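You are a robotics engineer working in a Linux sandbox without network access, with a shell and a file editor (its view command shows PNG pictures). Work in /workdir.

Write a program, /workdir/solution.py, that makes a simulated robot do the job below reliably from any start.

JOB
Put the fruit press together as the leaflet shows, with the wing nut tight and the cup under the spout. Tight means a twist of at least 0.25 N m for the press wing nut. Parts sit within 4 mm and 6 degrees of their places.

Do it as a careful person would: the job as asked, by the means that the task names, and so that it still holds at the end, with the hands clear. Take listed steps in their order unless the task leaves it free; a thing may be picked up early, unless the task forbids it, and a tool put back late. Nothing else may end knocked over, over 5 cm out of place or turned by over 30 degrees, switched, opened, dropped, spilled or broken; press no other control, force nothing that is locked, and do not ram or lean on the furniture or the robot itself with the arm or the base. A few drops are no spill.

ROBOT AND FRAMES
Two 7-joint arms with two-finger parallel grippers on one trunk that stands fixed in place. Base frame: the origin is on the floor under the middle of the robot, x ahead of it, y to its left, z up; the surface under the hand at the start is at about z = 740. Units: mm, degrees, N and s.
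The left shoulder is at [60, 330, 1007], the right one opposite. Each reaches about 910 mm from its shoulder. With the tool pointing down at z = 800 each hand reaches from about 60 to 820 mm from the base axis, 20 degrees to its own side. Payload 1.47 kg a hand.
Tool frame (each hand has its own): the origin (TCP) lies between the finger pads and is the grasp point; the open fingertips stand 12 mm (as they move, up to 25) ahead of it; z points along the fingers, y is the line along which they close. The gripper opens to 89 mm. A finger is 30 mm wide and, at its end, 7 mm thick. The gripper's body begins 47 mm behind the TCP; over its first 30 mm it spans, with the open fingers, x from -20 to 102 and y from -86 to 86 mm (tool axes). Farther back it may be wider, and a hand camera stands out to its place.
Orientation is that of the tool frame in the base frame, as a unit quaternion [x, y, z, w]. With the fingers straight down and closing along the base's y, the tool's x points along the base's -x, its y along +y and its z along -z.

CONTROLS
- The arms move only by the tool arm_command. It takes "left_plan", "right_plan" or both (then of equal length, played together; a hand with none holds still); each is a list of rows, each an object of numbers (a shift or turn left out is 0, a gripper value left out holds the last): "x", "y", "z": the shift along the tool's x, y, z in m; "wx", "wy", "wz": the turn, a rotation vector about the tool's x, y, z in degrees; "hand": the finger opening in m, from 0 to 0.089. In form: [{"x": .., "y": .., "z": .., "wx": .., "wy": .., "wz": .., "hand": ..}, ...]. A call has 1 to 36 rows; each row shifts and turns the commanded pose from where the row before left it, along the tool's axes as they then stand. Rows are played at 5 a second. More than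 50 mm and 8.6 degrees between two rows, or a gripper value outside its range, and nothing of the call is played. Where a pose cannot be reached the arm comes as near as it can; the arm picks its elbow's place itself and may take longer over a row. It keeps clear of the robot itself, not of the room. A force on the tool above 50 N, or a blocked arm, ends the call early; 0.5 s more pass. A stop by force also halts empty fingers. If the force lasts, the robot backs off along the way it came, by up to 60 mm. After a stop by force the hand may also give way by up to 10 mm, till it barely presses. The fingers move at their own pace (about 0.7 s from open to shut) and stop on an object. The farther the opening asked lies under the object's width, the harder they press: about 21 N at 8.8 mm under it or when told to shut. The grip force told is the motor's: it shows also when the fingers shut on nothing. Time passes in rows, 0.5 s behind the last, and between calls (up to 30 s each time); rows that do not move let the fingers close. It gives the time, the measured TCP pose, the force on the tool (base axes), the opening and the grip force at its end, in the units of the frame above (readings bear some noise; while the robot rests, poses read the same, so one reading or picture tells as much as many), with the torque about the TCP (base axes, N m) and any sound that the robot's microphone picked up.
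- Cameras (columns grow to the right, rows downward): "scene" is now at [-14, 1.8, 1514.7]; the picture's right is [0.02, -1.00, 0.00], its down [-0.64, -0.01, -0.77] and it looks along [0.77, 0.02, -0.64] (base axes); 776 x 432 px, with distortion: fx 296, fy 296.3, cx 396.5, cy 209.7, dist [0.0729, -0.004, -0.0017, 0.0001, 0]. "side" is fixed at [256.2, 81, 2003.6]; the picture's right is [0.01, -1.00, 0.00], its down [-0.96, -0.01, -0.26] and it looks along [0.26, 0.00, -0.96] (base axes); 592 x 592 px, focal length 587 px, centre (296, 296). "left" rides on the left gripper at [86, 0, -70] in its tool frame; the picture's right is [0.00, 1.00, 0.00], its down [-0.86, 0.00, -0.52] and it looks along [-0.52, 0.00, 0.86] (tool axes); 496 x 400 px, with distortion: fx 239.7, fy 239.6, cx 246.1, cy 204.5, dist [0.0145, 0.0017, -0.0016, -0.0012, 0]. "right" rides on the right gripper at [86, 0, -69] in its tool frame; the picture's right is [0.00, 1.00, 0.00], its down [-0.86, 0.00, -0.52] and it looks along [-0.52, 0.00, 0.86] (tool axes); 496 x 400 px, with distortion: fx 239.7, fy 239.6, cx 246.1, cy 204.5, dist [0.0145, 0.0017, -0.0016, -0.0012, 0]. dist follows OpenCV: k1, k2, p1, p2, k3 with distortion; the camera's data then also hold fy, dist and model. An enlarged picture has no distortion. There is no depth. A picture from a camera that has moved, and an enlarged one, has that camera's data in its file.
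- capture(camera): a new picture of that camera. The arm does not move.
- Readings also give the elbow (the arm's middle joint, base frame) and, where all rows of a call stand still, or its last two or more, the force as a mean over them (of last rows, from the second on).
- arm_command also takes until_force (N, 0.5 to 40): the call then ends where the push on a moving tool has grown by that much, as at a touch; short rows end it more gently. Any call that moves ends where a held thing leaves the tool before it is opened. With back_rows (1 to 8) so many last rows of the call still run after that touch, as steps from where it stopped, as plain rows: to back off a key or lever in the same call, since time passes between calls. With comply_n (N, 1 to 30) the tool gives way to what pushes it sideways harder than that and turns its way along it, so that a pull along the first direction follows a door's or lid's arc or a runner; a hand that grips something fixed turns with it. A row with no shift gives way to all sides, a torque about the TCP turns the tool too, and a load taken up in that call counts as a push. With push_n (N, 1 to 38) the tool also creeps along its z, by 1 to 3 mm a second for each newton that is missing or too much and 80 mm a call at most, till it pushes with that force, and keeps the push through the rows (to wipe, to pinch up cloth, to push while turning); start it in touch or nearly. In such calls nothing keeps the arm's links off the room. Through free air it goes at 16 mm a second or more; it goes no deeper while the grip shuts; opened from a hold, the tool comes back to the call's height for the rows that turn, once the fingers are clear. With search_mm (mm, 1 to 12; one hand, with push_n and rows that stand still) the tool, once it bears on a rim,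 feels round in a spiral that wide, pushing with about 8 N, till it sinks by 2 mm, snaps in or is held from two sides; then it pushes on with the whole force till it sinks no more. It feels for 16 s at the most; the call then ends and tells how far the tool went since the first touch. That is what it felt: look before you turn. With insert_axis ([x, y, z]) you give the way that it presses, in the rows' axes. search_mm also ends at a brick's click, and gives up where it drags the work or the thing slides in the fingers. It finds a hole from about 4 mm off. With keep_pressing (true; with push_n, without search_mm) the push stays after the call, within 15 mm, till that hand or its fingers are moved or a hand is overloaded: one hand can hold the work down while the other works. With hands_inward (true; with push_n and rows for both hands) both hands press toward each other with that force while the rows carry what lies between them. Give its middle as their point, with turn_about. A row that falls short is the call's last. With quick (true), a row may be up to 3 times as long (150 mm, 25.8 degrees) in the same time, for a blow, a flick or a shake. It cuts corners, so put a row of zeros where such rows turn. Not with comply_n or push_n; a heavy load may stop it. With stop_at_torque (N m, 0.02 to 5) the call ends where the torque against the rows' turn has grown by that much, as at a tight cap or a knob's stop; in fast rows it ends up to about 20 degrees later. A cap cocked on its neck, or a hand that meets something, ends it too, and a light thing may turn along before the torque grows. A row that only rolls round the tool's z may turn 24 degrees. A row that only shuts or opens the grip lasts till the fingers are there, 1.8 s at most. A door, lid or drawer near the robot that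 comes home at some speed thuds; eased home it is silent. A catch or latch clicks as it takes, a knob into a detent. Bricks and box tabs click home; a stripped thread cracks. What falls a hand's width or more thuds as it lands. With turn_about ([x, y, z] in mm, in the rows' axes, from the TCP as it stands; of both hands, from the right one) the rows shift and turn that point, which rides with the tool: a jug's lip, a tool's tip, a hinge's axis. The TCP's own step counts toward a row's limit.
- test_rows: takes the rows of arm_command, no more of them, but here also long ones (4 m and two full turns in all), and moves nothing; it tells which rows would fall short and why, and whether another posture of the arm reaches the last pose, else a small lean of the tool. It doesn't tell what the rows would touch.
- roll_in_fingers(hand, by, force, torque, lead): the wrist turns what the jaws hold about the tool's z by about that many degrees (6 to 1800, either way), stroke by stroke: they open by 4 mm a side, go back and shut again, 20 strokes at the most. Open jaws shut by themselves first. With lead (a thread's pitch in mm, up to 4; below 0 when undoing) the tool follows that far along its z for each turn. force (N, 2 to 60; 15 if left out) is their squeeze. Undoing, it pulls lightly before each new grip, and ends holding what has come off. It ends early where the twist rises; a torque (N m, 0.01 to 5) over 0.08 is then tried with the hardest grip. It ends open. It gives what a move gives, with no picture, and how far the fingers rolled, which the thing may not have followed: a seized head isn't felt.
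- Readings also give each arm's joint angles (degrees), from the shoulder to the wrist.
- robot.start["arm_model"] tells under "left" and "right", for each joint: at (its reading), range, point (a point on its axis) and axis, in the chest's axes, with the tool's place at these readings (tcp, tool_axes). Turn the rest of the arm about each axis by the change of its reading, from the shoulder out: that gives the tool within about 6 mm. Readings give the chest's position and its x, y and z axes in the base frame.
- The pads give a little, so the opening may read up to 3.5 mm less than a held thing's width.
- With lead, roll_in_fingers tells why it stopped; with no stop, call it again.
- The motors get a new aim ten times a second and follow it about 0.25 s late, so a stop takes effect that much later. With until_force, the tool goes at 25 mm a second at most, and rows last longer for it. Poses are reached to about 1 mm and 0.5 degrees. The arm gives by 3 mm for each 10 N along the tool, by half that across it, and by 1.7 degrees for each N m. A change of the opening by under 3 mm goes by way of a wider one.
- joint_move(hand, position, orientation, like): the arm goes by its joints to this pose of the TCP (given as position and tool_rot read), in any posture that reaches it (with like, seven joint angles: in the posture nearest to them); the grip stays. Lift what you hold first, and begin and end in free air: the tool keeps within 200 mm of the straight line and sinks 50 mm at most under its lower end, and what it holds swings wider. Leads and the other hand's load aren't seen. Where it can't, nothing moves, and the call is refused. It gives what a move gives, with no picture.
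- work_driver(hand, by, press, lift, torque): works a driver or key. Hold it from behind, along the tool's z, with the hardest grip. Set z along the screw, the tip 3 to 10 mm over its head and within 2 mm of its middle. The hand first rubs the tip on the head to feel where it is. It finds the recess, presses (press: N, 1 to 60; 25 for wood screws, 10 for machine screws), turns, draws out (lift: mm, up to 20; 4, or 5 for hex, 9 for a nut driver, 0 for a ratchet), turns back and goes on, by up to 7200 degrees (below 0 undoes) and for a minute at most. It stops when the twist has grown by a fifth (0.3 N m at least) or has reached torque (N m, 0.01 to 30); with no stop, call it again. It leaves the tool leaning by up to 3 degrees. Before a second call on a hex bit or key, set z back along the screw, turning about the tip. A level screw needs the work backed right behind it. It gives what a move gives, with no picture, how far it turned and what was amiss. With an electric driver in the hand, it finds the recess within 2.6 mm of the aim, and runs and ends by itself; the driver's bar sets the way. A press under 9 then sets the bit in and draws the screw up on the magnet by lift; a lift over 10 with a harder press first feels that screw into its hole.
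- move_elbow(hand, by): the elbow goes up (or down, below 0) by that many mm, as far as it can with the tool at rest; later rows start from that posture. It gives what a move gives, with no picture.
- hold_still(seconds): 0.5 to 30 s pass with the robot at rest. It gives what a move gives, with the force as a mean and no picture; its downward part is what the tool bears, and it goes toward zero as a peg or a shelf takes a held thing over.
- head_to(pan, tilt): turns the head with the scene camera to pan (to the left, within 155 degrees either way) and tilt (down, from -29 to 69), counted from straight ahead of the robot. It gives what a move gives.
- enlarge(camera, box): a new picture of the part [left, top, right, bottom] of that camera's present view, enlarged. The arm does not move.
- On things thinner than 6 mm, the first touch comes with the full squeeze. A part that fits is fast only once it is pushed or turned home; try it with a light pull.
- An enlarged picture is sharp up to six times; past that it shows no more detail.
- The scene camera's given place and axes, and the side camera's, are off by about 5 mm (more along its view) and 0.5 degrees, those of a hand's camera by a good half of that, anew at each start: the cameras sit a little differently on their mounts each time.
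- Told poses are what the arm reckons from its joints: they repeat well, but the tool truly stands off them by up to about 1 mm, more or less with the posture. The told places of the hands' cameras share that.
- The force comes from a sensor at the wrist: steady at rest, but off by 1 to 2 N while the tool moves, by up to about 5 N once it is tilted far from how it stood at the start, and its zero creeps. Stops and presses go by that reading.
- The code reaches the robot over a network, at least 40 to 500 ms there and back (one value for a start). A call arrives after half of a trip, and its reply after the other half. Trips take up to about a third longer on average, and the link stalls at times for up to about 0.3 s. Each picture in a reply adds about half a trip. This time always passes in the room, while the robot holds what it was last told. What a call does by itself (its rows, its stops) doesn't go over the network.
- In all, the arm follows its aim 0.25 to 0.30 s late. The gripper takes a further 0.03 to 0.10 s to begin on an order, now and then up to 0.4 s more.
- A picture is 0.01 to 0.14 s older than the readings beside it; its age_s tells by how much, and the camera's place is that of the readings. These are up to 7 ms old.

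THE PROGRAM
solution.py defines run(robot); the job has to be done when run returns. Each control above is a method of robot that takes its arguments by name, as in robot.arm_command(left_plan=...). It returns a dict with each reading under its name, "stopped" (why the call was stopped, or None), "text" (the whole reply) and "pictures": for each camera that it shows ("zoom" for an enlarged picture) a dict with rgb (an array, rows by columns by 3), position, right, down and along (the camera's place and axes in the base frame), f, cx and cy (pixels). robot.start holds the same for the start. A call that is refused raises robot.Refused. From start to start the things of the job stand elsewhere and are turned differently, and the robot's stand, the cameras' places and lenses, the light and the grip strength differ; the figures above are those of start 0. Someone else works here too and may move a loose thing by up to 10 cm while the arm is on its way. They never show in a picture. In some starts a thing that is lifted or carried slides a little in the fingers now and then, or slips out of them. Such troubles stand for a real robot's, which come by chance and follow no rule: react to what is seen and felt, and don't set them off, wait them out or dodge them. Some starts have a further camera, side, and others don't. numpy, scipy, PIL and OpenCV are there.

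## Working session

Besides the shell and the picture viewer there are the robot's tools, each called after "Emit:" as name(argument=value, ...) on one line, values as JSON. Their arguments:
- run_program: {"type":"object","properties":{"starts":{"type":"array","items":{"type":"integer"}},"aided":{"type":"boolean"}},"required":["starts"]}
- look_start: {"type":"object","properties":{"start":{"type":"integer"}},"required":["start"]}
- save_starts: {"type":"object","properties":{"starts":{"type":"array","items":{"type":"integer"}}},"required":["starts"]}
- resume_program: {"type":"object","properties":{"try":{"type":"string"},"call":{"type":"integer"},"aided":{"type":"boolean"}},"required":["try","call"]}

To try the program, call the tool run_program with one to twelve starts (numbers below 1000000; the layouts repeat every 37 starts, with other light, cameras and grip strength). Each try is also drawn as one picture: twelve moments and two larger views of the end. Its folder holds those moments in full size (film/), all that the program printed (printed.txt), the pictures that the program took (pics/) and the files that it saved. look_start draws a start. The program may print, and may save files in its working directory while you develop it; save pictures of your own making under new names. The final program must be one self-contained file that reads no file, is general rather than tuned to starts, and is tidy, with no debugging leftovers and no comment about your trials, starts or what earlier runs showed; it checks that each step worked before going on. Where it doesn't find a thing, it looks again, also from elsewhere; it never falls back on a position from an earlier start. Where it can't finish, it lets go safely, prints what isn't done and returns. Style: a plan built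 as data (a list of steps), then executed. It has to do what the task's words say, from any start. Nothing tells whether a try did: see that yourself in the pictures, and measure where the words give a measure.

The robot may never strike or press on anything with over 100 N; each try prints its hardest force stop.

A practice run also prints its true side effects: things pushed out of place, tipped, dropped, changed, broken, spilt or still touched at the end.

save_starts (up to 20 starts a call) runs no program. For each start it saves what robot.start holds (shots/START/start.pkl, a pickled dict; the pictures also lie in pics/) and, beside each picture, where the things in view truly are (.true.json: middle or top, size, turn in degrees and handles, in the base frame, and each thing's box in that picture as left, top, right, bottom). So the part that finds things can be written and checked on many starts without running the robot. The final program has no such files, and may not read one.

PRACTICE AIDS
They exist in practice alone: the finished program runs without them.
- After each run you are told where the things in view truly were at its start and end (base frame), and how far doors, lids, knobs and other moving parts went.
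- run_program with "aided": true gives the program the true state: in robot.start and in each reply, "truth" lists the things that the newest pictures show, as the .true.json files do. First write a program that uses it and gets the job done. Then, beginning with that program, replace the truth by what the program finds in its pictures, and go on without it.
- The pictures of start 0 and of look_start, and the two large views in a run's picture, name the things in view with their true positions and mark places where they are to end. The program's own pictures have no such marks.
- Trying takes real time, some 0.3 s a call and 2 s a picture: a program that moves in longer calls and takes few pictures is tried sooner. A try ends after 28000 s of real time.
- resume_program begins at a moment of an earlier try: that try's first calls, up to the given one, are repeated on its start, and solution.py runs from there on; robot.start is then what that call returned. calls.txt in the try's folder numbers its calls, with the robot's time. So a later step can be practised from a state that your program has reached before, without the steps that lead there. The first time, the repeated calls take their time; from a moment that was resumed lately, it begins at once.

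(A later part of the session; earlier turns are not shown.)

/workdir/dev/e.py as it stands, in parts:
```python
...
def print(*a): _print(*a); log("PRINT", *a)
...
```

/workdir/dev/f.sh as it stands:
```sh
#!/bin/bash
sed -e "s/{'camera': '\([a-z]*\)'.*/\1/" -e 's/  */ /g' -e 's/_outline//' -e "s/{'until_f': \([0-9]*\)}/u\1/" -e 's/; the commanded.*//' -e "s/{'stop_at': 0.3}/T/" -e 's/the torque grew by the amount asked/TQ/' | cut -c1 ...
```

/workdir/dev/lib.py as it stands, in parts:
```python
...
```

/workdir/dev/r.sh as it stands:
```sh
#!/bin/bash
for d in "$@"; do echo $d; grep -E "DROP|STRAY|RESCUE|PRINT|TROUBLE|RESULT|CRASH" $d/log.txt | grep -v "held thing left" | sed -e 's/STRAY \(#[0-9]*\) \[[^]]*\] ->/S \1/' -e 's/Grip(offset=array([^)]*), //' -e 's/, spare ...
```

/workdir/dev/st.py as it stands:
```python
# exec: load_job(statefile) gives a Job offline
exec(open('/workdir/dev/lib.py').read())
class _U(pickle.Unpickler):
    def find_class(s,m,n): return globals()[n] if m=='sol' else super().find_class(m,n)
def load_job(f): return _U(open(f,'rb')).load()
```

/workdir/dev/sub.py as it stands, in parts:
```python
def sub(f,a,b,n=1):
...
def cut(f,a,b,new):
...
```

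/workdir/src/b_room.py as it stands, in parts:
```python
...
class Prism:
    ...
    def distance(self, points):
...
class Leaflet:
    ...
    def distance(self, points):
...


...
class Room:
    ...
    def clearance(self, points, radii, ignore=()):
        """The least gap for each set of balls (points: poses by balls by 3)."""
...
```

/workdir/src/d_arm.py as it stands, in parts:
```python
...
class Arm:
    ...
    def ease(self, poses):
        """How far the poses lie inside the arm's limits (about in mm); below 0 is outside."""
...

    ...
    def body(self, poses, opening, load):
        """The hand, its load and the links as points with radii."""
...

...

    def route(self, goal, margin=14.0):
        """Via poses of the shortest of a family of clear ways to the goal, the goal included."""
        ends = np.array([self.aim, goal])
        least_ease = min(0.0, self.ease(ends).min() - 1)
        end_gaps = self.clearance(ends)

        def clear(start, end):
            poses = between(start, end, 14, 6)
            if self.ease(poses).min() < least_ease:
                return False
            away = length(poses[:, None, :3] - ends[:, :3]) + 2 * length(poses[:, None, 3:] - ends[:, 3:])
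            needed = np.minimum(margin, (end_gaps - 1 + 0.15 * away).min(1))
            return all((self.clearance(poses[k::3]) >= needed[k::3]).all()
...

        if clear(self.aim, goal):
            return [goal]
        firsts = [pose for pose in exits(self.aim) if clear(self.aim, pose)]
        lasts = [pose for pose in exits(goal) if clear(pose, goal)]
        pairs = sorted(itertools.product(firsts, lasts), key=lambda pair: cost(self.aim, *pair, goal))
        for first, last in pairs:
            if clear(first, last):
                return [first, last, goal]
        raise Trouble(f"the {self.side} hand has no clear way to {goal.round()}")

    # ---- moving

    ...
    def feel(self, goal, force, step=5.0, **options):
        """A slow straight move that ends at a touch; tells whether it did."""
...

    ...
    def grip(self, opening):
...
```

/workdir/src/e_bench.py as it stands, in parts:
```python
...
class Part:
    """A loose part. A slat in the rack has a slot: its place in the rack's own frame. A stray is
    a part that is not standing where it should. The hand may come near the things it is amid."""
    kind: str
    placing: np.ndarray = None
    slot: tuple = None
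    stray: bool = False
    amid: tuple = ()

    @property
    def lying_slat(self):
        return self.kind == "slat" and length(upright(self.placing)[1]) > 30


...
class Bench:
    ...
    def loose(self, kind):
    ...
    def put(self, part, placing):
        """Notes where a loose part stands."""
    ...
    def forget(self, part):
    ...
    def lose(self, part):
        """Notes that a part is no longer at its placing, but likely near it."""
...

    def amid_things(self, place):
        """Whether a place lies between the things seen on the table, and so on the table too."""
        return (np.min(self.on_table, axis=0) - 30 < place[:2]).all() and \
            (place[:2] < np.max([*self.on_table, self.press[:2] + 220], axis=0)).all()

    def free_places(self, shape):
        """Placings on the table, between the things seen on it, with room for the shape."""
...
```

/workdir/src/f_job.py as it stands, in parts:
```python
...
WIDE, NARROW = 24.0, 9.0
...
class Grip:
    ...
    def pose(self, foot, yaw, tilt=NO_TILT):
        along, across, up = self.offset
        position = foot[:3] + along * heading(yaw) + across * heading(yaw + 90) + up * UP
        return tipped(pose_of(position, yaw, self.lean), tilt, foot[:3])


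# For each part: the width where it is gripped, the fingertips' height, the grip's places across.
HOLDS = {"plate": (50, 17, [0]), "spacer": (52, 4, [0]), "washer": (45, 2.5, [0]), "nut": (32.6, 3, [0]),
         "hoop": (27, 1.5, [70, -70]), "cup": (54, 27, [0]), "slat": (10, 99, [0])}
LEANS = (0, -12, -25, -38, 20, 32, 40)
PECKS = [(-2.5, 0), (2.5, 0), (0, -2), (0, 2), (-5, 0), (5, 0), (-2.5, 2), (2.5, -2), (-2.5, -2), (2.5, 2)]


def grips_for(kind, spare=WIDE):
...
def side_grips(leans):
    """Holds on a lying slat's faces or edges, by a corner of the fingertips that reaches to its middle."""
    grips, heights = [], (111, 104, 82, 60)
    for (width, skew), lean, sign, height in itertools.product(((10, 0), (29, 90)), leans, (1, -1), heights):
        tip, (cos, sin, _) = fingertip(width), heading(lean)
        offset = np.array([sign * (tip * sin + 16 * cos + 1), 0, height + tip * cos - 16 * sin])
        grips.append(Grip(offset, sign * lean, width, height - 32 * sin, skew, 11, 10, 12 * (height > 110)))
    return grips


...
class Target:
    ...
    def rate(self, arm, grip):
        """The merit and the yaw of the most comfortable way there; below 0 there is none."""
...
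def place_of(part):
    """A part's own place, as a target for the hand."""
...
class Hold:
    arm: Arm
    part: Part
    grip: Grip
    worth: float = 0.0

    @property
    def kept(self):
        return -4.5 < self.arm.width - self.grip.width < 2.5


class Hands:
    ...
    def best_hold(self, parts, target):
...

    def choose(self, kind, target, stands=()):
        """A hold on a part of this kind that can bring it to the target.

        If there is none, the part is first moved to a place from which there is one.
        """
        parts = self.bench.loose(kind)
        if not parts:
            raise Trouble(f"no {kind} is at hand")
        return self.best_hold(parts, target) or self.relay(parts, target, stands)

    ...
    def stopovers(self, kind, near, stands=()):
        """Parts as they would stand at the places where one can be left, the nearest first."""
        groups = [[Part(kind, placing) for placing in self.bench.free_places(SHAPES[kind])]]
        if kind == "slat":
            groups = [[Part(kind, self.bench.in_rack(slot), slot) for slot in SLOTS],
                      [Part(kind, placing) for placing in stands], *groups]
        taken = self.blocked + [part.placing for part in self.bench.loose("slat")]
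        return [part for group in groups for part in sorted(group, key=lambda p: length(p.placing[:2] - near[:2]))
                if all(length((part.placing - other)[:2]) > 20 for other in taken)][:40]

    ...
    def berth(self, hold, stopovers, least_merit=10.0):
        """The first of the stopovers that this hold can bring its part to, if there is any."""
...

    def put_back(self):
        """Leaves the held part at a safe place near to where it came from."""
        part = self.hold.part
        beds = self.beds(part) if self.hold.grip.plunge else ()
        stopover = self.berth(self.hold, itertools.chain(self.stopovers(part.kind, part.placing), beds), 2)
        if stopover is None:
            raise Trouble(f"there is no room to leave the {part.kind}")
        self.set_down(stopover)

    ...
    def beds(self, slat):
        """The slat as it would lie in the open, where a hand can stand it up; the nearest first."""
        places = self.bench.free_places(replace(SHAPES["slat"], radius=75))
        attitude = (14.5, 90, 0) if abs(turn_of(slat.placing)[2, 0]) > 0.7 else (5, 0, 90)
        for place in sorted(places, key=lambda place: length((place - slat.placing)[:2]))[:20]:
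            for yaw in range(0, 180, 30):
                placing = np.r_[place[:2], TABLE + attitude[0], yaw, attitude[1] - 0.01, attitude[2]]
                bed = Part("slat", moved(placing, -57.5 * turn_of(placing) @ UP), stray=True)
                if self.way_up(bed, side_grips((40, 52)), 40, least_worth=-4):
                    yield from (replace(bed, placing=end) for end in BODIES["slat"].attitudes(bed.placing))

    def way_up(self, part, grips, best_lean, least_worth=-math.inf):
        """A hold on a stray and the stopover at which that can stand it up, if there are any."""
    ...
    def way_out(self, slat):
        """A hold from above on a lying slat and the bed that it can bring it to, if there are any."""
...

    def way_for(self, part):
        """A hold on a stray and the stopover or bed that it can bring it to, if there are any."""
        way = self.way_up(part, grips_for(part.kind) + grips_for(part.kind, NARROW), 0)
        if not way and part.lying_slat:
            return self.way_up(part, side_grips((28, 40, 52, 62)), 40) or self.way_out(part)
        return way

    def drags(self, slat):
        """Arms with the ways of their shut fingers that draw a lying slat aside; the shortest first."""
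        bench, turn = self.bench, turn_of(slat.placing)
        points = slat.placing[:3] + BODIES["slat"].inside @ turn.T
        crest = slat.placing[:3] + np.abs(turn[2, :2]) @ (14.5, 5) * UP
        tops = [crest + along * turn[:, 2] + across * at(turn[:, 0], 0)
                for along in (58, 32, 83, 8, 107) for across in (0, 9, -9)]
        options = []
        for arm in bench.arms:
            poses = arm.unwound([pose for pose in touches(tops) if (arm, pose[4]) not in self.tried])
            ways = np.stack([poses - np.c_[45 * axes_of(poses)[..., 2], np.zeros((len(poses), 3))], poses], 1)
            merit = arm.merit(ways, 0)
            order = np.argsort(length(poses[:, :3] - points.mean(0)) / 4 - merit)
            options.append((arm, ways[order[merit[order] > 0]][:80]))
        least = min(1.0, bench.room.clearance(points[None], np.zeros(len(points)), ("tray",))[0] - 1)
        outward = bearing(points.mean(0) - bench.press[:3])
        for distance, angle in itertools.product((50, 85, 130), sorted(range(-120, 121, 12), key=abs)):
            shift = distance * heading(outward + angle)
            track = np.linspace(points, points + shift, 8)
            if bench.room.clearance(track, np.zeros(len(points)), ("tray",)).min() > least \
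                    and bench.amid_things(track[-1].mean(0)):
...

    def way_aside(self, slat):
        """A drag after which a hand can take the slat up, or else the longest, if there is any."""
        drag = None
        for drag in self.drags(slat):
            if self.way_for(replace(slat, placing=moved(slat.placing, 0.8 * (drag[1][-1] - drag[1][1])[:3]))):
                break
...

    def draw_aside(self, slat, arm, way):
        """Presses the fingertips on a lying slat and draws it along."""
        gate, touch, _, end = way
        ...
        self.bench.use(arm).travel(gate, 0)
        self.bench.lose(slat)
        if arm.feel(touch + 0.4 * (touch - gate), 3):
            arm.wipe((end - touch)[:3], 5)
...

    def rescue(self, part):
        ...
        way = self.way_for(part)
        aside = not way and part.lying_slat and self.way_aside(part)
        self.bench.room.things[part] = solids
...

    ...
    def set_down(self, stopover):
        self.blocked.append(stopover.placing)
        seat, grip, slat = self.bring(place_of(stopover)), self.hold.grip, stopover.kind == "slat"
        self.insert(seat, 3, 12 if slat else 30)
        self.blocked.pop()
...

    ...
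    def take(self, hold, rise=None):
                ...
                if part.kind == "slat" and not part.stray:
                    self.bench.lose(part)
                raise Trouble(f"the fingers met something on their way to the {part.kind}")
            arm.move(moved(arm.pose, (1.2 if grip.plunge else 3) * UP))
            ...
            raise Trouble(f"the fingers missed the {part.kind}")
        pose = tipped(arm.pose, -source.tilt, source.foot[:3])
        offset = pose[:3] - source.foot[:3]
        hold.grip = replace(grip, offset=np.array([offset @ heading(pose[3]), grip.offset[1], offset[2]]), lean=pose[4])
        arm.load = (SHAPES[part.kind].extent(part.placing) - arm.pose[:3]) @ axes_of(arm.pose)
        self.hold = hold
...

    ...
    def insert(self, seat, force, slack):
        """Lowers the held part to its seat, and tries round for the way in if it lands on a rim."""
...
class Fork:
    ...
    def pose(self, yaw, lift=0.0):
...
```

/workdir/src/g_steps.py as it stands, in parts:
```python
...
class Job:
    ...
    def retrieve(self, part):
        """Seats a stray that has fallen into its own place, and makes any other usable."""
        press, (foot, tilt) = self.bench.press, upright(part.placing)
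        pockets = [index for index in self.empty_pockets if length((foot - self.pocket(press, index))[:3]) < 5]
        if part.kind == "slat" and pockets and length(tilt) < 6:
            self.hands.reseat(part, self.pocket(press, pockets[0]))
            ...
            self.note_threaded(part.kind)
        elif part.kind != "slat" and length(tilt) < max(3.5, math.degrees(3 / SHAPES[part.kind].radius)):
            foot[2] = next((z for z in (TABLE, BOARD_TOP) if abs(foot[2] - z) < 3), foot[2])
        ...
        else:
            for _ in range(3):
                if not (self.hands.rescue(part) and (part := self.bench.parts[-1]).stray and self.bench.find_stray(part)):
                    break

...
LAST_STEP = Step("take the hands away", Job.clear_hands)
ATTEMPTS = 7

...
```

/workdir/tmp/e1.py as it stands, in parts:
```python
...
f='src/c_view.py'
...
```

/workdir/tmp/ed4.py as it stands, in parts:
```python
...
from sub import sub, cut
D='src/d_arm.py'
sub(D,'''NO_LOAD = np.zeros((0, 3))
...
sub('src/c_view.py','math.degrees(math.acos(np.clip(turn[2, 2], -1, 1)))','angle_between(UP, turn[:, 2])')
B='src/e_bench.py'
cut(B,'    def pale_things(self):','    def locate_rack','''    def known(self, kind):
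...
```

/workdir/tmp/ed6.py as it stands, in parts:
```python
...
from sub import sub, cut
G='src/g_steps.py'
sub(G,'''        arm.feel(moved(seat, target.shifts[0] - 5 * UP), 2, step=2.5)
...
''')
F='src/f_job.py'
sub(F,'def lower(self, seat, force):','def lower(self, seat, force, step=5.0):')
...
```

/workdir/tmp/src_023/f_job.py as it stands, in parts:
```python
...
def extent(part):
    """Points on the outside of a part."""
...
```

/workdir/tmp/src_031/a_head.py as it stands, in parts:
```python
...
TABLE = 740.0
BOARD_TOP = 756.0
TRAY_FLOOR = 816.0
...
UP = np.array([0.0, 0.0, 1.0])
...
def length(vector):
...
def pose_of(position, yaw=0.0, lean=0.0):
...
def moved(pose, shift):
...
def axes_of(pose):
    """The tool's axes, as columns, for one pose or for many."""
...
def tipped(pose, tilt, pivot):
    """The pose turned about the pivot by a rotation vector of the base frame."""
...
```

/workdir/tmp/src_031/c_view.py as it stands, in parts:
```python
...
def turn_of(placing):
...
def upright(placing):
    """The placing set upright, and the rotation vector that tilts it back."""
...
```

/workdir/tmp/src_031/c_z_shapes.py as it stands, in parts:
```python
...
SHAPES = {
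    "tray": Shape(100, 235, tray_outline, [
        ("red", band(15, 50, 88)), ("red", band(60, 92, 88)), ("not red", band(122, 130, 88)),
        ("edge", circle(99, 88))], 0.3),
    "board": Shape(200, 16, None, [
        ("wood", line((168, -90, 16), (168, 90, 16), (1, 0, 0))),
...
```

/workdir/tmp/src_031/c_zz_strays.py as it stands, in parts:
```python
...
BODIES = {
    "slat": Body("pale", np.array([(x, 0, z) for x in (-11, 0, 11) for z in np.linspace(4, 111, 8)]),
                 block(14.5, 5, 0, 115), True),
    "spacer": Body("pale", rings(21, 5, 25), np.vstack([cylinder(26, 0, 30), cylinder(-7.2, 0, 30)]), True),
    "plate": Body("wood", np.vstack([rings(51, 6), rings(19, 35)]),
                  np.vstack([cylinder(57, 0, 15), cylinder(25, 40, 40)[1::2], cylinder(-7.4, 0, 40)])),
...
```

```bash
cd /workdir; dev/r.sh runs/033*; grep -n "slipped out" -B45 -A25 runs/033_start77/log.txt | grep -v "capture\|enlarge" | dev/f.sh 170 | cut -d- -f2- | tail -62
```

```text
runs/033_start77
DROP slat [569 95 770.]
PRINT stand slat 5 in its pocket: toppled
 S #157 [496 -1 761 135 -1 90.1] 0.89 tilt 90 | [-0 -0 0.4] 90
 RESCUE drag left [505 3 795 -60 20 0.] [ 38 -33.]
 S #174 [612 49 746 -45 8 80.1] 0.95 tilt 80 | [ 0 -0 0.6] 81
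 RESCUE left lean=-40, width=29, low=61, skew=90 worth -4
DROP slat [566 173 770.]
PRINT stand slat 9 in its pocket: toppled
 S #261 [505 251 775 47 9 101.3] 0.93 tilt 101 | [0 0 1.4] 79
 RESCUE left lean=-62, width=29, low=75, skew=90 worth -12
PRINT stand slat 9 in its pocket: the slat slipped out of the fingers
 S #283 [610 200 761 -92 -0 89.9] 0.88 tilt 90 | [-0 -0 0.6] 90
 RESCUE left lean=-77, width=29, low=50, skew=90 worth -1
PRINT stand slat 9 in its pocket: the left hand has no clear way to [323 494 790 90 13 -0.]
PRINT stand slat 9 in its pocket: there is no room to leave the slat
PRINT stand slat 9 in its pocket: there is no room to leave the slat
PRINT stand slat 9 in its pocket: there is no room to leave the slat
PRINT stand slat 9 in its pocket: there is no room to leave the slat
PRINT GAVE UP stand slat 9 in its pocket
runs/033_start86
PRINT put spacer 1 on the spindle: the spacer has been moved
DROP slat [564 380 770.]
PRINT stand slat 5 in its pocket: toppled
 S #157 [463 435 745 90 0 90.1] 0.97 tilt 90 | [-0 -0 0.8] 90
 RESCUE drag left [572 443 780 140 -38 0.] [50 4.]
 S #174 [509 439 745 90 0 90.1] 0.90 tilt 90 | [ 0 -0 0.8] 90
 RESCUE left lean=-77, width=29, low=72, skew=90 worth -8
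PRINT stand slat 5 in its pocket: the fingers met something on their way to the slat
 S #185 [509 439 745 90 0 90 ] 0.96 tilt 90 | [ 0 -0 0.5] 90
 RESCUE left lean=-90, width=29, low=72, skew=90 worth -11
 S #201 [460 66 745 -0 0 89.7] 0.93 tilt 90 | [-0 0 0.5] 90
 RESCUE left lean=40, width=29, low=61, skew=90 worth 2
DROP slat [583 306 770.]
PRINT stand slat 9 in its pocket: toppled
 S #290 [590 335 745 167 -0 89.8] 0.90 tilt 90 | [ 0 -0 1.1] 90
 RESCUE left lean=40, width=29, low=83, skew=90 worth 1
DROP slat [507 188 770.]
PRINT stand slat 11 in its pocket: toppled
 S #350 [606 275 748 -43 14 77.6] 0.92 tilt 78 | [0 0 0.3] 102
 RESCUE left lean=52, width=29, low=78, skew=90 worth -1
PRINT stand slat 11 in its pocket: the slat does not find its seat
PRINT stand slat 11 in its pocket: the slat does not find its seat
PRINT stand slat 11 in its pocket: the slat does not find its seat
PRINT stand slat 11 in its pocket: the slat does not find its seat
PRINT stand slat 11 in its pocket: the slat does not find its seat
PRINT stand slat 11 in its pocket: the slat is not where it was
PRINT GAVE UP stand slat 11 in its pocket
== stand slat 9 in its pocket
 #230 t637 l n6 p[414.0, 177.0, 1130.5] e[29.7 0.3 -0.2] F[0.0, 0.8, 0.0] M[-0.12, 0.0, 0.0] w19.2 
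 #231 joint_move {'hand': 'left', 'position': [187.0, 602.0, 1200.0]}
 #232 joint_move {'hand': 'right', 'position': [489.0, -36.0, 1130.0]}
 #233 t645 r n8 p[598.9, 38.0, 892.1] e[ -0.1 -11.9 0.2] F[-1.0, 0.8, -0.3] M[-0.1, -0.14, -0.02] w34.4 
 fit slat [603.6 38.3 740. -1.7 0.2 -0.6] moved [ 0.8 -0.9 0. -1.7] share 0.72
 #235 t650 r n6 u4 p[600.3, 38.2, 867.0] e[ -1.4 -12.1 -0.2] F[-0.9, 0.4, 0.0] M[-0.05, -0.12, -0.01] w34.4 
 #236 t651 r n1 p[600.2, 38.1, 867.4] e[ -1.7 -11.9 -0.2] F[-0.9, 0.5, 0.3] M[-0.03, -0.14, -0.01] w10.0 
 #237 t652 r n2 p[600.4, 38.6, 893.5] e[ -1.7 -11.9 -0.2] F[-1.2, 0.5, -0.1] M[-0.06, -0.16, -0.01] w10.0 
 #238 t657 r n18 p[528.5, 203.1, 948.4] e[ 50.9 -11. -22.5] F[-1.2, 0.1, -0.2] M[0.0, -0.13, 0.0] w10.0 
 #239 t661 r n13 u4 p[528.7, 202.6, 887.6] e[ 50.9 -11. -22.5] F[-1.1, 0.1, -0.5] M[-0.01, -0.14, -0.01] w10.0 
 #240 t662 r n1 p[528.6, 202.4, 888.1] e[ 50.9 -11. -22.5] F[-1.0, 0.1, 0.0] M[-0.01, -0.11, 0.0] w30.0 
DROP slat [566. 173. 770.]
 #241 t664 r n2 p[528.8, 202.8, 928.4] e[ 50.9 -11. -22.5] F[-1.4, 0.1, -0.2] M[-0.01, -0.18, 0.0] w30.0 
PRINT stand slat 9 in its pocket: toppled
 #242 t665 r n1 p[528.7, 202.7, 927.9] e[ 50.9 -11. -22.5] F[-0.9, 0.1, -0.4] M[-0.01, -0.13, 0.0] w0.0 
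 #243 t666 r n1 p[528.7, 202.7, 928.0] e[ 50.9 -11. -22.5] F[-0.9, -0.2, -0.3] M[0.03, -0.11, 0.01] w18.8 
 #244 t668 r n2 p[528.0, 202.8, 958.0] e[ 50.9 -11. -22.5] F[-0.7, 0.0, -0.4] M[0.01, -0.09, -0.01] w18.8 
 #245 t670 r n8 p[403.7, 59.4, 1129.7] e[50.9 -0.1 0.2] F[-1.0, 1.1, -0.4] M[-0.17, -0.15, 0.01] w18.8 
 #246 joint_move {'hand': 'right', 'position': [272.0, -542.0, 1200.0]}
 #247 joint_move {'hand': 'left', 'position': [449.0, 115.0, 1130.0]}
 #248 t678 l n4 p[448.9, 115.0, 1040.0] e[-28.9 -0.1 -0.2] F[0.0, 0.6, 0.2] M[-0.09, -0.01, -0.01] w19.2 
 fit tray [448.7 115.3 740. 269.7 0. 0. ] moved [-0. 0. 0. 0.1] share 0.46
 #250 t683 l n14 p[528.5, 202.9, 1020.1] e[-130.5 0.1 0.2] F[-0.1, 0.1, 0.0] M[-0.01, -0.03, -0.01] w88.8 
 #252 t688 l n16 p[528.5, 202.5, 1020.2] e[-15.2 -0.1 0. ] F[-0.2, 0.4, 0.1] M[-0.06, -0.04, -0.02] w88.8 
 #254 t692 l n16 p[528.5, 202.7, 1020.4] e[99.7 -0.2 -0.1] F[0.1, 0.3, -0.2] M[-0.05, 0.02, -0.02] w88.8 
 #256 t708 l n30 p[546.4, 212.5, 1021.0] e[-128.6 -0.2 -0.1] F[-0.3, 0.6, 0.4] M[-0.1, -0.06, -0.01] w88.8 
 #258 t713 l n16 p[546.8, 213.3, 1020.7] e[-13.3 -0. -0.2] F[0.0, 0.4, -0.2] M[-0.05, -0.01, -0.01] w88.8 
 #260 t718 l n16 p[545.7, 212.8, 1020.5] e[101.4 -0.2 -0.3] F[0.0, 0.4, -0.1] M[-0.06, -0.01, -0.01] w88.8 
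 STRAY #261 [506.1, 251.7, 775.9, 46.6, 3.7, 103.3] -> [505.7 251.7 775.6 47.6 9.5 101.3] share 0.93 tilt 101 | truth press slat [0.1 0.3 1.4] 79
 RESCUE left Grip(offset=array([-30.57, 0. , 101.6 ]), lean=-62, width=29, low=np.float64(75.74567702851434), skew=90, spare=11, plunge=10, risk=0) worth -12
STATE 261
 #262 t727 l n30 p[580.8, 178.3, 818.4] e[-44.4 39.4 -0.2] F[-0.3, 1.0, 0.2] M[-0.17, -0.04, 0.11] w39.6 
 #263 t730 l n9 u4 p[581.0, 177.4, 782.9] e[-44.4 39.3 -0.3] F[-0.2, 0.7, 0.2] M[-0.13, -0.01, 0.09] w39.6 row 9: TOUCH 
 #264 t732 l n2 p[581.4, 177.4, 784.2] e[-44.4 39.3 -0.3] F[0.0, 0.8, 0.4] M[-0.15, -0.02, 0.1] w39.6 
 #265 t733 l n1 p[581.4, 177.4, 784.1] e[-44.4 39.3 -0.3] F[-0.2, 0.8, 0.3] M[-0.16, -0.05, 0.09] w29.1 
 #266 t734 l n2 p[581.4, 177.5, 812.0] e[-44.4 39.3 -0.3] F[-0.2, 0.9, 0.5] M[-0.18, -0.05, 0.09] w0.0 
364:PRINT stand slat 9 in its pocket: the slat slipped out of the fingers
 #267 t735 l n1 p[581.4, 177.7, 811.8] e[-44.4 39.3 -0.3] F[-0.1, 0.6, 0.4] M[-0.13, -0.03, 0.08] w0.0 row 1: the held thing left the tool
 #268 t737 l n1 p[581.4, 177.7, 811.8] e[-44.4 39.3 -0.3] F[0.0, 0.9, 0.6] M[-0.17, -0.03, 0.11] w38.0 
 #269 t738 l n2 p[581.0, 178.1, 842.3] e[-44.5 39.2 -0.1] F[-0.3, 0.6, 0.3] M[-0.12, -0.04, 0.07] w38.0 
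 #270 t743 l n16 p[449.0, 115.2, 1039.9] e[-28.9 0.1 -0.1] F[0.1, 0.5, 0.2] M[-0.07, 0.02, -0.01] w38.0 
 fit tray [448.8 115.6 740. 269.7 0. 0. ] moved [0.1 0.3 0. 0.1] share 0.48
 #272 t748 l n14 p[582.0, 177.1, 1020.0] e[-131.2 -0.1 -0.3] F[-0.4, 0.8, 0.1] M[-0.12, -0.06, 0.0] w88.8 
 #274 t752 l n16 p[582.0, 177.1, 1020.4] e[-16.4 -0.1 0. ] F[-0.1, 0.6, 0.4] M[-0.09, -0.01, -0.02] w88.8 
 #276 t757 l n16 p[581.7, 177.6, 1020.0] e[98.6 -0.1 -0.1] F[0.1, 0.5, 0.1] M[-0.06, 0.0, -0.01] w88.8 
 #278 t773 l n30 p[552.6, 202.8, 1020.5] e[-129.6 0.1 0.2] F[0.3, 0.7, 0.2] M[-0.11, 0.02, -0.01] w88.8 
 #280 t777 l n16 p[552.6, 203.0, 1020.3] e[-14.8 0.1 0.2] F[-0.3, 0.7, -0.1] M[-0.11, -0.05, -0.01] w88.8 
 #282 t782 l n16 p[553.0, 203.2, 1020.3] e[100.7 -0.1 -0.1] F[0.0, 0.5, 0.2] M[-0.07, -0.01, -0.01] w88.8 
 STRAY #283 [610.1, 200.2, 760.3, -92.6, -7.7, 89.2] -> [610.3 200. 761.5 -92.9 -0.4 89.9] share 0.88 tilt 90 | truth press slat [-0.1 -0.1 0.6] 90
 RESCUE left Grip(offset=array([-28.94, 0. , 72.03]), lean=-77, width=29, low=np.float64(50.82015792687247), skew=90, spare=11, plunge=10, risk=0) worth -1
STATE 283
 #284 t790 l n21 p[567.5, 201.1, 803.5] e[-2.8 12.9 -0.3] F[-0.3, 0.6, 0.1] M[-0.1, -0.05, 0.02] w39.6 
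 #285 t792 l n5 u4 p[567.5, 201.6, 780.6] e[-2.8 13. -0.2] F[-0.4, 0.7, 0.5] M[-0.1, -0.09, 0.02] w39.6 
 #286 t794 l n1 p[567.6, 201.6, 780.9] e[-2.8 13.1 0.1] F[-0.5, 0.6, 1.0] M[-0.13, -0.06, 0.02] w28.8 
 #287 t795 l n2 p[567.7, 201.3, 817.3] e[-2.8 13. 0.1] F[-0.1, 0.7, -0.3] M[-0.1, -0.02, 0.02] w28.8 
```

```bash
cd /workdir && awk '/STRAY #350/{f=1} f' runs/033_start86/log.txt | grep -v "capture\|enlarge\|joint_move" | dev/f.sh 140 | sed -e 's/ M\[[^]]*\]//' | head -64
```

```text
 STRAY #350 [607.1, 275.1, 749.1, -48.9, 34.3, 74.3] -> [606.3 275.6 748.3 -43.3 14.4 77.6] share 0.92 tilt 78 | truth press slat [0.1 0.6 0
 #351 t856 l n11 p[478.3, 583.3, 1028.8] e[31.1 0.1 -0.3] F[-0.1, -0.5, -0.1] w88.8 
 fit rack [478.8 583.4 740. 99.4 0. 0. ] moved [-0.2 0.6 0. 0. ] share 0.62
 fit rack [478.9 583.4 740. 99.4 0. 0. ] moved [1.3 2.1 0. 0.4] share 0.60
 fit rack [486. 540.6 740. 99.6 0. 0. ] moved [-1.1 6.4 0. 0.6] share 0.29
 fit rack [471.6 632.7 740. 99.5 0. 0. ] moved [3.4 1.2 0. 0.5] share 0.24
 RESCUE left Grip(offset=array([ 30.54, 0. , 106.77]), lean=52, width=29, low=np.float64(78.7836558845849), skew=90, spare=11, plunge=10, ri
STATE 352
 #353 t868 l n36 p[605.1, 274.7, 813.3] e[-130.1 -50.1 -0.1] F[-1.4, -0.5, 0.5] w40.0 [[-4, 59, -8, 60, 37, 103, -146]]
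 #354 t870 l n9 u4 p[605.0, 274.9, 768.2] e[-129.9 -50.1 -0.2] F[-1.0, -0.5, 0.1] w40.0 [[-4, 63, -8, 60, 37, 100, -148]
 #355 t872 l n1 p[605.2, 274.9, 769.0] e[-130.1 -50.2 -0. ] F[-0.8, -0.3, 1.4] w30.4 [[-4, 63, -8, 59, 37, 100, -148]]
 #356 t872 l n2 p[605.0, 274.4, 805.1] e[-130.1 -50.1 0. ] F[-1.0, -0.1, 0.0] w30.4 [[-4, 59, -7, 60, 36, 102, -146]]
 #357 t881 l n36 p[467.0, 442.8, 1062.6] e[-8.1 38.6 0.4] F[-0.4, -0.3, 0.4] w30.4 
 #358 t884 l n11 p[448.2, 487.3, 880.6] e[ 9.6 52. 0.3] F[-0.8, 0.1, 0.3] w30.4 [[-1, 42, -23, 81, 2, 111, -17]]
 #359 t886 l n7 u3 p[448.5, 487.9, 871.4] e[ 9.6 52. 0.3] F[-0.6, 0.0, 0.6] w30.4 row 4: TOUCH [[-1, 43, -23, 81, 2, 1
 #360 t887 l n5 u3 p[448.6, 487.9, 871.3] e[ 9.6 52. 0.3] F[-0.6, 0.0, 0.6] w30.4 row 2: TOUCH [[-1, 43, -23, 81, 2, 110
 #361 t888 l n4 p[446.2, 487.4, 874.1] e[ 9.6 52. 0.3] F[-0.6, -0.1, 0.6] w30.4 [[-1, 42, -23, 82, 2, 110, -17]]
 #362 t889 l n5 u3 p[446.1, 487.4, 871.2] e[ 9.6 52. 0.3] F[-0.4, 0.2, 1.2] w30.4 row 3: TOUCH [[-1, 42, -23, 82, 2, 1
 #363 t890 l n5 u3 p[446.0, 487.3, 871.2] e[ 9.7 52. 0.5] F[-0.6, 0.1, 0.9] w30.4 row 2: TOUCH [[-1, 42, -23, 82, 2, 10
 #364 t892 l n4 p[450.6, 487.9, 873.9] e[ 9.6 52. 0.3] F[-0.7, 0.1, 0.3] w30.4 [[-2, 43, -23, 80, 2, 110, -17]]
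 #365 t893 l n5 u3 p[450.4, 488.0, 871.2] e[ 9.6 52. 0.3] F[-1.0, 0.1, 1.4] w30.4 row 3: TOUCH [[-2, 43, -22, 80, 2, 1
 #366 t894 l n5 u3 p[450.4, 488.1, 871.2] e[ 9.6 52. 0.3] F[-0.8, -0.1, 1.1] w30.4 row 2: TOUCH [[-2, 43, -22, 80, 2, 
 #367 t895 l n4 p[448.5, 484.9, 874.3] e[ 9.6 52. 0.3] F[-0.5, 0.0, 0.6] w30.4 [[-1, 42, -22, 81, 2, 110, -16]]
 #368 t896 l n5 u3 p[448.7, 485.1, 871.0] e[ 9.6 52. 0.3] F[-0.4, 0.3, 1.0] w30.4 row 3: TOUCH [[-1, 43, -22, 81, 2, 1
 #369 t897 l n4 u3 p[448.7, 485.1, 871.1] e[ 9.6 52. 0.3] F[-0.6, -0.1, 0.8] w30.4 row 2: TOUCH [[-2, 42, -22, 81, 2, 
 #370 t898 l n4 p[447.7, 489.0, 874.0] e[ 9.6 52. 0.3] F[-0.5, -0.3, 0.5] w30.4 [[-2, 42, -22, 81, 2, 110, -16]]
 #371 t900 l n5 u3 p[447.5, 489.0, 871.1] e[ 9.6 52. 0.3] F[-0.6, -0.2, 1.3] w30.4 row 3: TOUCH [[-2, 43, -22, 81, 2, 
 #372 t900 l n5 u3 p[447.5, 489.0, 871.1] e[ 9.6 52. 0.3] F[-0.4, -0.2, 0.8] w30.4 row 2: TOUCH [[-2, 42, -22, 81, 2, 
 #373 t902 l n4 p[443.1, 486.2, 873.9] e[ 9.6 52. 0.3] F[-0.6, 0.0, 0.5] w30.4 [[-1, 41, -22, 83, 2, 109, -16]]
 #374 t903 l n5 u3 p[443.2, 486.1, 871.3] e[ 9.9 52. 0.6] F[-0.6, 0.0, 1.1] w30.4 row 3: TOUCH [[-2, 42, -22, 83, 2, 109
 #375 t904 l n5 u3 p[443.2, 486.0, 871.3] e[ 9.7 52. 0.5] F[-0.5, 0.0, 1.0] w30.4 row 2: TOUCH [[-2, 42, -22, 83, 2, 109
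 #376 t905 l n4 p[453.0, 487.9, 872.9] e[ 9.6 52. 0.3] F[-0.7, 0.1, 0.5] w30.4 [[-2, 43, -22, 79, 2, 110, -16]]
 #377 t906 l n5 u3 p[453.0, 488.0, 870.9] e[ 9.7 52. 0.5] F[-0.8, 0.1, 0.9] w30.4 row 3: TOUCH [[-2, 44, -22, 79, 2, 1
 #378 t908 l n5 u3 p[453.0, 488.0, 870.9] e[ 9.8 52. 0.4] F[-0.8, -0.1, 1.2] w30.4 row 2: TOUCH [[-2, 44, -22, 79, 2, 1
 #379 t909 l n4 p[445.3, 488.9, 873.9] e[ 9.8 52. 0.4] F[-0.3, -0.1, 0.4] w30.4 [[-2, 42, -22, 82, 2, 109, -16]]
 #380 t910 l n5 u3 p[445.0, 488.8, 870.9] e[ 9.7 52.1 0.5] F[-0.8, -0.3, 0.8] w30.4 row 3: TOUCH [[-2, 42, -22, 82, 2, 1
 #381 t911 l n4 u3 p[445.1, 488.8, 870.8] e[ 9.7 52. 0.5] F[-0.5, 0.0, 0.7] w30.4 row 2: TOUCH [[-2, 42, -22, 82, 2, 109
 #382 t912 l n4 p[450.9, 485.7, 874.0] e[ 9.6 52. 0.3] F[-0.3, 0.0, 0.6] w30.4 [[-2, 43, -22, 80, 2, 110, -16]]
 #383 t913 l n5 u3 p[451.0, 485.9, 871.0] e[ 9.7 52.1 0.5] F[-0.4, 0.1, 1.4] w30.4 row 3: TOUCH [[-2, 43, -21, 80, 2, 11
 #384 t914 l n5 u3 p[451.0, 485.8, 871.0] e[ 9.7 52. 0.5] F[-0.8, -0.2, 1.0] w30.4 row 2: TOUCH [[-2, 43, -21, 80, 2, 
 #385 t916 l n4 p[446.3, 484.4, 873.3] e[ 9.6 52. 0.3] F[-0.4, 0.2, 0.5] w30.4 [[-2, 42, -22, 82, 2, 109, -16]]
 #386 t917 l n5 u3 p[446.2, 484.5, 871.0] e[ 9.8 52.1 0.5] F[-0.6, -0.1, 1.3] w30.4 row 3: TOUCH [[-2, 42, -21, 82, 2, 
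 #387 t918 l n4 u3 p[446.1, 484.5, 871.0] e[ 9.8 52. 0.4] F[-0.6, 0.0, 1.0] w30.4 row 2: TOUCH [[-2, 42, -21, 82, 2, 10
 #388 t919 l n4 p[450.4, 489.1, 874.3] e[ 9.6 52. 0.3] F[-0.4, -0.1, 0.5] w30.4 [[-3, 43, -21, 80, 2, 110, -16]]
 #389 t920 l n5 u3 p[450.3, 489.3, 870.8] e[ 9.6 52. 0.3] F[-0.6, 0.0, 1.1] w30.4 row 3: TOUCH [[-3, 43, -21, 80, 2, 1
 #390 t921 l n4 u3 p[450.4, 489.3, 870.8] e[ 9.6 52. 0.3] F[-0.4, 0.1, 0.7] w30.4 row 2: TOUCH [[-3, 43, -21, 80, 2, 1
 #391 t922 l n3 p[450.4, 489.2, 881.4] e[ 9.6 52. 0.3] F[-0.5, 0.2, 0.3] w30.4 [[-3, 42, -21, 80, 1, 111, -16]]
PRINT stand slat 11 in its pocket: the slat does not find its seat
 #392 t923 l n1 p[450.4, 489.2, 881.3] e[ 9.6 52. 0.3] F[-0.6, 0.2, 0.2] w30.4 [[-3, 42, -21, 80, 1, 111, -16]]
 #393 t926 l n9 p[513.0, 498.3, 881.7] e[ 9.4 51.5 -0.1] F[-0.3, 0.0, 0.6] w30.4 [[-8, 59, -19, 49, 4, 124, -16]]
 #394 t928 l n7 u3 p[512.8, 498.4, 871.1] e[ 9.4 51.5 -0.1] F[-0.8, 0.1, 1.3] w30.4 row 4: TOUCH [[-8, 59, -19, 50, 4, 1
 #395 t929 l n5 u3 p[512.8, 498.4, 871.1] e[ 9.4 51.5 -0.1] F[-0.5, 0.3, 1.0] w30.4 row 2: TOUCH [[-8, 59, -19, 50, 4,
 #396 t930 l n4 p[510.7, 497.2, 873.8] e[ 9.4 51.5 -0.1] F[-0.2, 0.0, 0.2] w30.4 [[-8, 58, -19, 52, 4, 122, -16]]
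 #397 t931 l n5 u3 p[510.6, 497.3, 871.3] e[ 9.4 51.5 -0.1] F[-0.5, 0.3, 1.4] w30.4 row 3: TOUCH [[-8, 58, -19, 52, 4,
 #398 t932 l n5 u3 p[510.6, 497.3, 871.3] e[ 9.4 51.5 -0.1] F[-0.7, 0.1, 1.2] w30.4 row 2: TOUCH [[-8, 58, -19, 52, 4,
 #399 t934 l n4 p[515.1, 498.7, 874.3] e[ 9.3 51.5 0. ] F[-0.5, -0.1, 0.5] w30.4 [[-8, 60, -19, 48, 4, 124, -16]]
 #400 t935 l n5 u3 p[516.0, 499.1, 871.0] e[ 9.4 51.5 -0.1] F[-0.6, 0.3, 1.3] w30.4 row 3: TOUCH [[-8, 60, -19, 48, 4, 1
 #401 t936 l n5 u3 p[516.0, 499.0, 870.9] e[ 9.5 51.5 0.1] F[-0.7, 0.6, 1.2] w30.4 row 2: TOUCH [[-8, 60, -18, 48, 4, 1
 #402 t937 l n4 p[514.0, 496.2, 874.1] e[ 9.4 51.5 -0.1] F[-0.4, 0.1, 0.5] w30.4 [[-8, 59, -18, 50, 4, 123, -15]]
 #403 t938 l n5 u3 p[513.7, 496.3, 870.9] e[ 9.4 51.5 -0.1] F[-0.5, 0.1, 1.2] w30.4 row 3: TOUCH [[-8, 59, -18, 50, 4, 1
 #404 t939 l n4 u3 p[513.6, 496.2, 870.9] e[ 9.4 51.5 -0.1] F[-0.6, 0.0, 1.1] w30.4 row 2: TOUCH [[-8, 59, -18, 50, 4, 
 #405 t940 l n4 p[512.8, 499.9, 874.2] e[ 9.4 51.5 -0.1] F[-0.4, 0.0, 0.5] w30.4 [[-8, 59, -18, 50, 4, 123, -16]]
 #406 t942 l n5 u3 p[512.6, 500.1, 870.9] e[ 9.5 51.5 0.1] F[-0.3, 0.0, 1.4] w30.4 row 3: TOUCH [[-8, 59, -18, 50, 4, 12
 #407 t943 l n4 u3 p[512.6, 500.1, 870.8] e[ 9.5 51.5 0.1] F[-0.1, 0.3, 1.5] w30.4 row 2: TOUCH [[-8, 59, -18, 50, 4, 1
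```

```bash
cd /workdir && ls runs/033_start77/state* | tr '\n' ' '; cat > tmp/a77.py <<'E'
exec(open('/workdir/dev/st.py').read())
job=load_job(sorted(_g.glob('runs/033_start77/state_*.pkl'),key=lambda f:int(f.split('_')[-1][:-4]))[-1]); b=job.bench; H=job.hands
h=H.hold; arm=h.arm; print(h.grip, arm.aim, h.part, H.blocked)
goal=np.array([323,494,790,90,13,0.])
print('gaps',arm.clearance(np.array([arm.aim,goal])),arm.ease(np.array([arm.aim,goal])))
def why(P):
    pts,r=arm.body(P[None],arm.opening,arm.load)
    return {k if isinstance(k,str) else k.kind:round(min((o.distance(pts)-r).min() for o in v),1) for k,v in b.room.things.items() if v and min((o.distance(pts)-r).min() for o in v)<16}
for d in [(0,0,0),(0,0,10),(0,0,20),(0,0,40),(10,0,0),(20,10,0),(40,20,0),(0,20,0),(0,60,0)]: print(d,why(moved(arm.aim,d)))
print('goal',why(goal),why(moved(goal,50*UP)))
beds=list(H.beds(h.part)); print(len(beds), [round(place_of(x).rate(arm,h.grip)[0]) for x in beds])
E
python3 tmp/a77.py
```

```text
runs/033_start77/state_109.pkl runs/033_start77/state_120.pkl runs/033_start77/state_131.pkl runs/033_start77/state_174.pkl runs/033_start77/state_196.pkl runs/033_start77/state_207.pkl runs/033_start77/state_218.pkl runs/033_start77/state_229.pkl runs/033_start77/state_261.pkl runs/033_start77/state_283.pkl runs/033_start77/state_291.pkl runs/033_start77/state_33.pkl runs/033_start77/state_48.pkl runs/033_start77/state_59.pkl runs/033_start77/state_70.pkl runs/033_start77/state_84.pkl runs/033_start77/state_97.pkl Grip(offset=array([-19.31,   0.  ,  72.21]), lean=np.float64(-76.97014305393466), width=29, low=np.float64(50.82015792687247), skew=90, spare=11, plunge=10, risk=0) [567.55 201.81 816.84  -2.83  13.04   0.06] Part(kind='slat', placing=array([495.48, 205.76, 761.68, -92.88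,   0.  , -90.07]), slot=None, stray=True, amid=()) [array([322.77, 421.7 , 745.  ,   0.  ,  -0.01, -90.  ])]
gaps [ 1.44 22.05] [85.87 37.6 ]
(0, 0, 0) {'basket': np.float64(14.0), 'tray': np.float64(1.4), 'slat': np.float64(8.6)}
(0, 0, 10) {'basket': np.float64(14.0), 'tray': np.float64(-8.6), 'slat': np.float64(13.2)}
(0, 0, 20) {'basket': np.float64(14.0), 'tray': np.float64(-11.0)}
(0, 0, 40) {'basket': np.float64(14.0), 'tray': np.float64(-1.4)}
(10, 0, 0) {'tray': np.float64(1.4), 'slat': np.float64(0.1)}
(20, 10, 0) {'tray': np.float64(8.7), 'slat': np.float64(1.0)}
(40, 20, 0) {'leaflet': np.float64(11.7), 'slat': np.float64(3.7)}
(0, 20, 0) {'tray': np.float64(6.8), 'slat': np.float64(0.6)}
(0, 60, 0) {'slat': np.float64(-0.4)}
goal {} {}
222 [-12, -10, -10, -10, -10, -13, -10, -46, -58, -10, -10, -45, -51, -10, -14, -5, -10, -42, -10, -76, -92, -10, -10, -83, -8, -10, -10, -10, -10, -1, -10, -21, -36, -10, -10, -28, -10, -10, -10, -4, -10, -10, -10, -10, -10, -10, -10, -10, -9, -10, -26, -10, -24, -10, -6, -10, -10, -10, -10, -10, -10, -10, -10, -11, -10, -10, -10, -10, -10, -10, -10, -10, -35, -10, -53, -10, -53, -10, -10, -3, -10, -10, -10, -20, -10, -10, -10, -10, -10, -10, -10, -10, -34, -10, -10, -10, -10, -10, -10, -45, -67, -10, -10, -63, -10, -10, -10, -30, -10, -10, -10, -10, -10, -10, -10, -10, -11, -10, -10, -10, -10, -10, -10, -16, -31, -10, -10, -29, -10, -10, -10, -10, -10, -10, -10, -10, -10, -29, -10, -10, -10, -10, -10, -10, -10, -10, -17, -10, -31, -11, -27, -10, -6, -10, -10, -10, -10, -10, -10, -10, -10, -10, -10, -10, -7, -18, -1, -10, -10, -10, -10, -10, -10, -10, -15, -10, -10, -10, -10, -10, -10, -14, -37, -10, -10, -38, -10, -10, -10, -27, -10, -10, -10, -10, -10, -10, -10, -10, -10, -4, -10, -16, -10, -10, -10, -10, -10, -10, -10, -10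, -10, -10, -10, -34, -10, -10, -10, -10, -10, -10, -10, -10]
```

```bash
cd /workdir && python3 - <<'E'
import sys; sys.path.insert(0,'dev')
from sub import *
sub('src/f_job.py','skew, 11, 10, 12 * (height > 110)))','skew, 11, 4.5, 12 * (height > 110)))')
cut('src/f_job.py','''        pose = tipped(arm.pose, -source.tilt''','''        arm.load = (SHAPES''','''        hold.grip = grip.measured(tipped(arm.pose, -source.tilt, source.foot[:3]), source.foot)
''')
sub('src/f_job.py','''        return tipped(pose_of(position, yaw, self.lean), tilt, foot[:3])
''','''        return tipped(pose_of(position, yaw, self.lean), tilt, foot[:3])

    def measured(self, pose, foot):
        """The hold as it has come out, with the tool at this pose on the upright part."""
        _, closing, pointing = axes_of(pose).T
        ahead, offset = np.cross(UP, closing), pose[:3] - foot[:3]
        return replace(self, offset=np.array([offset @ ahead, self.offset[1], offset[2]]),
                       lean=math.degrees(math.atan2(-pointing @ ahead, -pointing[2])))
''')
sub('src/f_job.py','''    worth: float = 0.0
''','''    worth: float = 0.0
    awry: bool = False
''')
sub('src/f_job.py','''        taken = self.blocked + [part.placing for part in self.bench.loose("slat")]
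''','''        taken = self.blocked + [part.placing for part in self.bench.loose("slat")]
''')
cut('src/f_job.py','''    def put_back(self):''','''        if stopover is None:''','''    def put_back(self):
        """Leaves the held part at a safe place near to where it came from."""
        hold, part = self.hold, self.hold.part
        stopovers = [each for each in self.stopovers(part.kind, part.placing) if not (each.slot and hold.awry)]
        stopover = self.berth(hold, itertools.chain(stopovers, self.beds(part) if hold.grip.plunge else ()), 2)
''')
sub('src/f_job.py','''        places = self.bench.free_places(replace(SHAPES["slat"], radius=75))
''','''        places = [place for place in self.bench.free_places(replace(SHAPES["slat"], radius=75))
                  if all(length((place - other)[:2]) > 70 for other in self.blocked)]
''')
sub('src/f_job.py','''        self.blocked.append(stopover.placing)
''','''        self.blocked.append(stopover.placing)
        self.hold.awry = True
''')
cut('src/f_job.py','''    def way_for(self, part):''','''        options = []
        for arm in bench.arms:''','''    def way_for(self, part):
        """A hold on a stray and the stopover or bed that it can bring it to, if there are any."""
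        if self.bench.under_tray(part):
            return None
        way = self.way_up(part, grips_for(part.kind) + grips_for(part.kind, NARROW), 0)
        if not way and part.kind == "slat" and length(upright(part.placing)[1]) > 30:
            return self.way_up(part, side_grips((28, 40, 52, 62)), 40) or self.way_out(part)
        return way

    def drags(self, part):
        """Arms with the ways of their shut fingers that draw a part aside; the shortest first."""
        bench, points = self.bench, part.placing[:3] + BODIES[part.kind].inside @ turn_of(part.placing).T
        skin = SHAPES[part.kind].extent(part.placing)[:, 2].max() - points[:, 2].max()
        tops = [point + skin * UP for point in points
                if not any(length((other - point)[:2]) < other[2] - point[2] - 5 for other in points)]
''')
sub('src/f_job.py','''    def way_aside(self, slat):
        """A drag after which a hand can take the slat up, or else the longest, if there is any."""
        drag = None
        for drag in self.drags(slat):
            if self.way_for(replace(slat, placing=moved(slat.placing,''','''    def way_aside(self, part):
        """A drag after which a hand can take the stray up, or else the longest, if there is any."""
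        drag = None
        for drag in self.drags(part):
            if self.way_for(replace(part, placing=moved(part.placing,''')
sub('src/f_job.py','''    def draw_aside(self, slat, arm, way):
        """Presses the fingertips on a lying slat and draws it along."""''','''    def draw_aside(self, part, arm, way):
        """Presses the fingertips on a stray and draws it along."""''')
sub('src/f_job.py','''        self.bench.lose(slat)
        if arm.feel(touch''','''        self.bench.lose(part)
        if arm.feel(touch''')
sub('src/f_job.py','not way and part.lying_slat and self.way_aside(part)','not way and self.way_aside(part)')
cut('src/e_bench.py','''
    @property
    def lying_slat(self):''','''

SLOTS =''','')
sub('src/e_bench.py','''    def amid_things(self, place):''','''    def under_tray(self, part):
        points = SHAPES[part.kind].extent(part.placing)
        return ((length(points[:, :2] - self.press[:2]) < 101) & (points[:, 2] < TRAY_FLOOR - 12)).any()

    def amid_things(self, place):''')
cut('src/g_steps.py','''        elif part.kind != "slat" and length(tilt) < max''','''        else:
            for _ in range(3):''','''        elif part.kind != "slat" and length(tilt) < max(3.5, math.degrees(3 / SHAPES[part.kind].radius)) \\
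                and self.hands.within_reach(part, foot):
            self.bench.forget(part)
            self.bench.put(Part(part.kind), foot)
''')
sub('src/g_steps.py','''        press, (foot, tilt) = self.bench.press, upright(part.placing)
''','''        press, (foot, tilt) = self.bench.press, upright(part.placing)
        foot[2] = next((z for z in (TABLE, BOARD_TOP) if abs(foot[2] - z) < 3), foot[2])
''')
sub('src/f_job.py','''    def choose(self, kind''','''    def within_reach(self, part, placing):
        """Whether a hand could take the part if it stood at this placing."""
        there = replace(part, placing=placing, amid=(part,))
        return not self.bench.under_tray(there) and self.best_hold([there], place_of(there)) is not None

    def choose(self, kind''')
sub('src/g_steps.py','ATTEMPTS = 7','ATTEMPTS = 10')
sub('src/d_arm.py','''    def route(self, goal, margin=14.0):
        """Via poses of the shortest of a family of clear ways to the goal, the goal included."""''','''    def route(self, goal, margin=14.0):
        """Via poses of the shortest of a family of clear ways to the goal, the goal included.

        If none keeps the margin, a closer one is taken.
        """''')
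sub('src/d_arm.py','''                return [first, last, goal]
''','''                return [first, last, goal]
        if margin > 4:
            return self.route(goal, 4.0)
''')
E
python3 tmp/hard2.py 2>&1 | sort -n
```

```text
0 [676.  67. 763.] 7s drag right [697.  69. 797.  80. -38.   0.] [ 42. -27.   0.] route then True
1 [327.  61. 745.] 14s drag left [ 313.  173.  780. -100.  -38.    0.] [-7. 85.  0.] route then True
2 [539.  -4. 759.] 5s drag left [502. -17. 828.  60. -38.   0.] [ 19. -46.   0.] route then True
3 [326. 234. 745.] 46s drag left [405. 257. 780.  80.  38.   0.] [-50.   2.   0.] route then True
4 [433. -24. 761.] 6s drag left [ 347.   47.  795. -140.   38.    0.] [-25. -43.   0.] route then True
5 [379. 243. 758.] 33s drag left [384. 245. 793.  60.  38.   0.] [-83.  16.   0.] route then True
6 [586. -80. 744.] 5s drag left [595.  18. 779.  80.  38.   0.] [ 2. 50.  0.] route then True
7 [482. 326. 763.] 4s drag left [365. 332. 787.  20.  20.   0.] [-25.  43.   0.] route then True
8 [740. 169. 762.] 2s drag left [703. 276. 796. -80. -38.   0.] [44. 23.  0.] route then True
9 [436. 151. 762.] 4s drag left [524. 188. 797. -80.  38.   0.] [ 34. -36.   0.] route then True
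10 [390. 168. 746.] 28s drag left [397. 169. 780.  20.  38.   0.] [-128.   20.    0.] route then True
```

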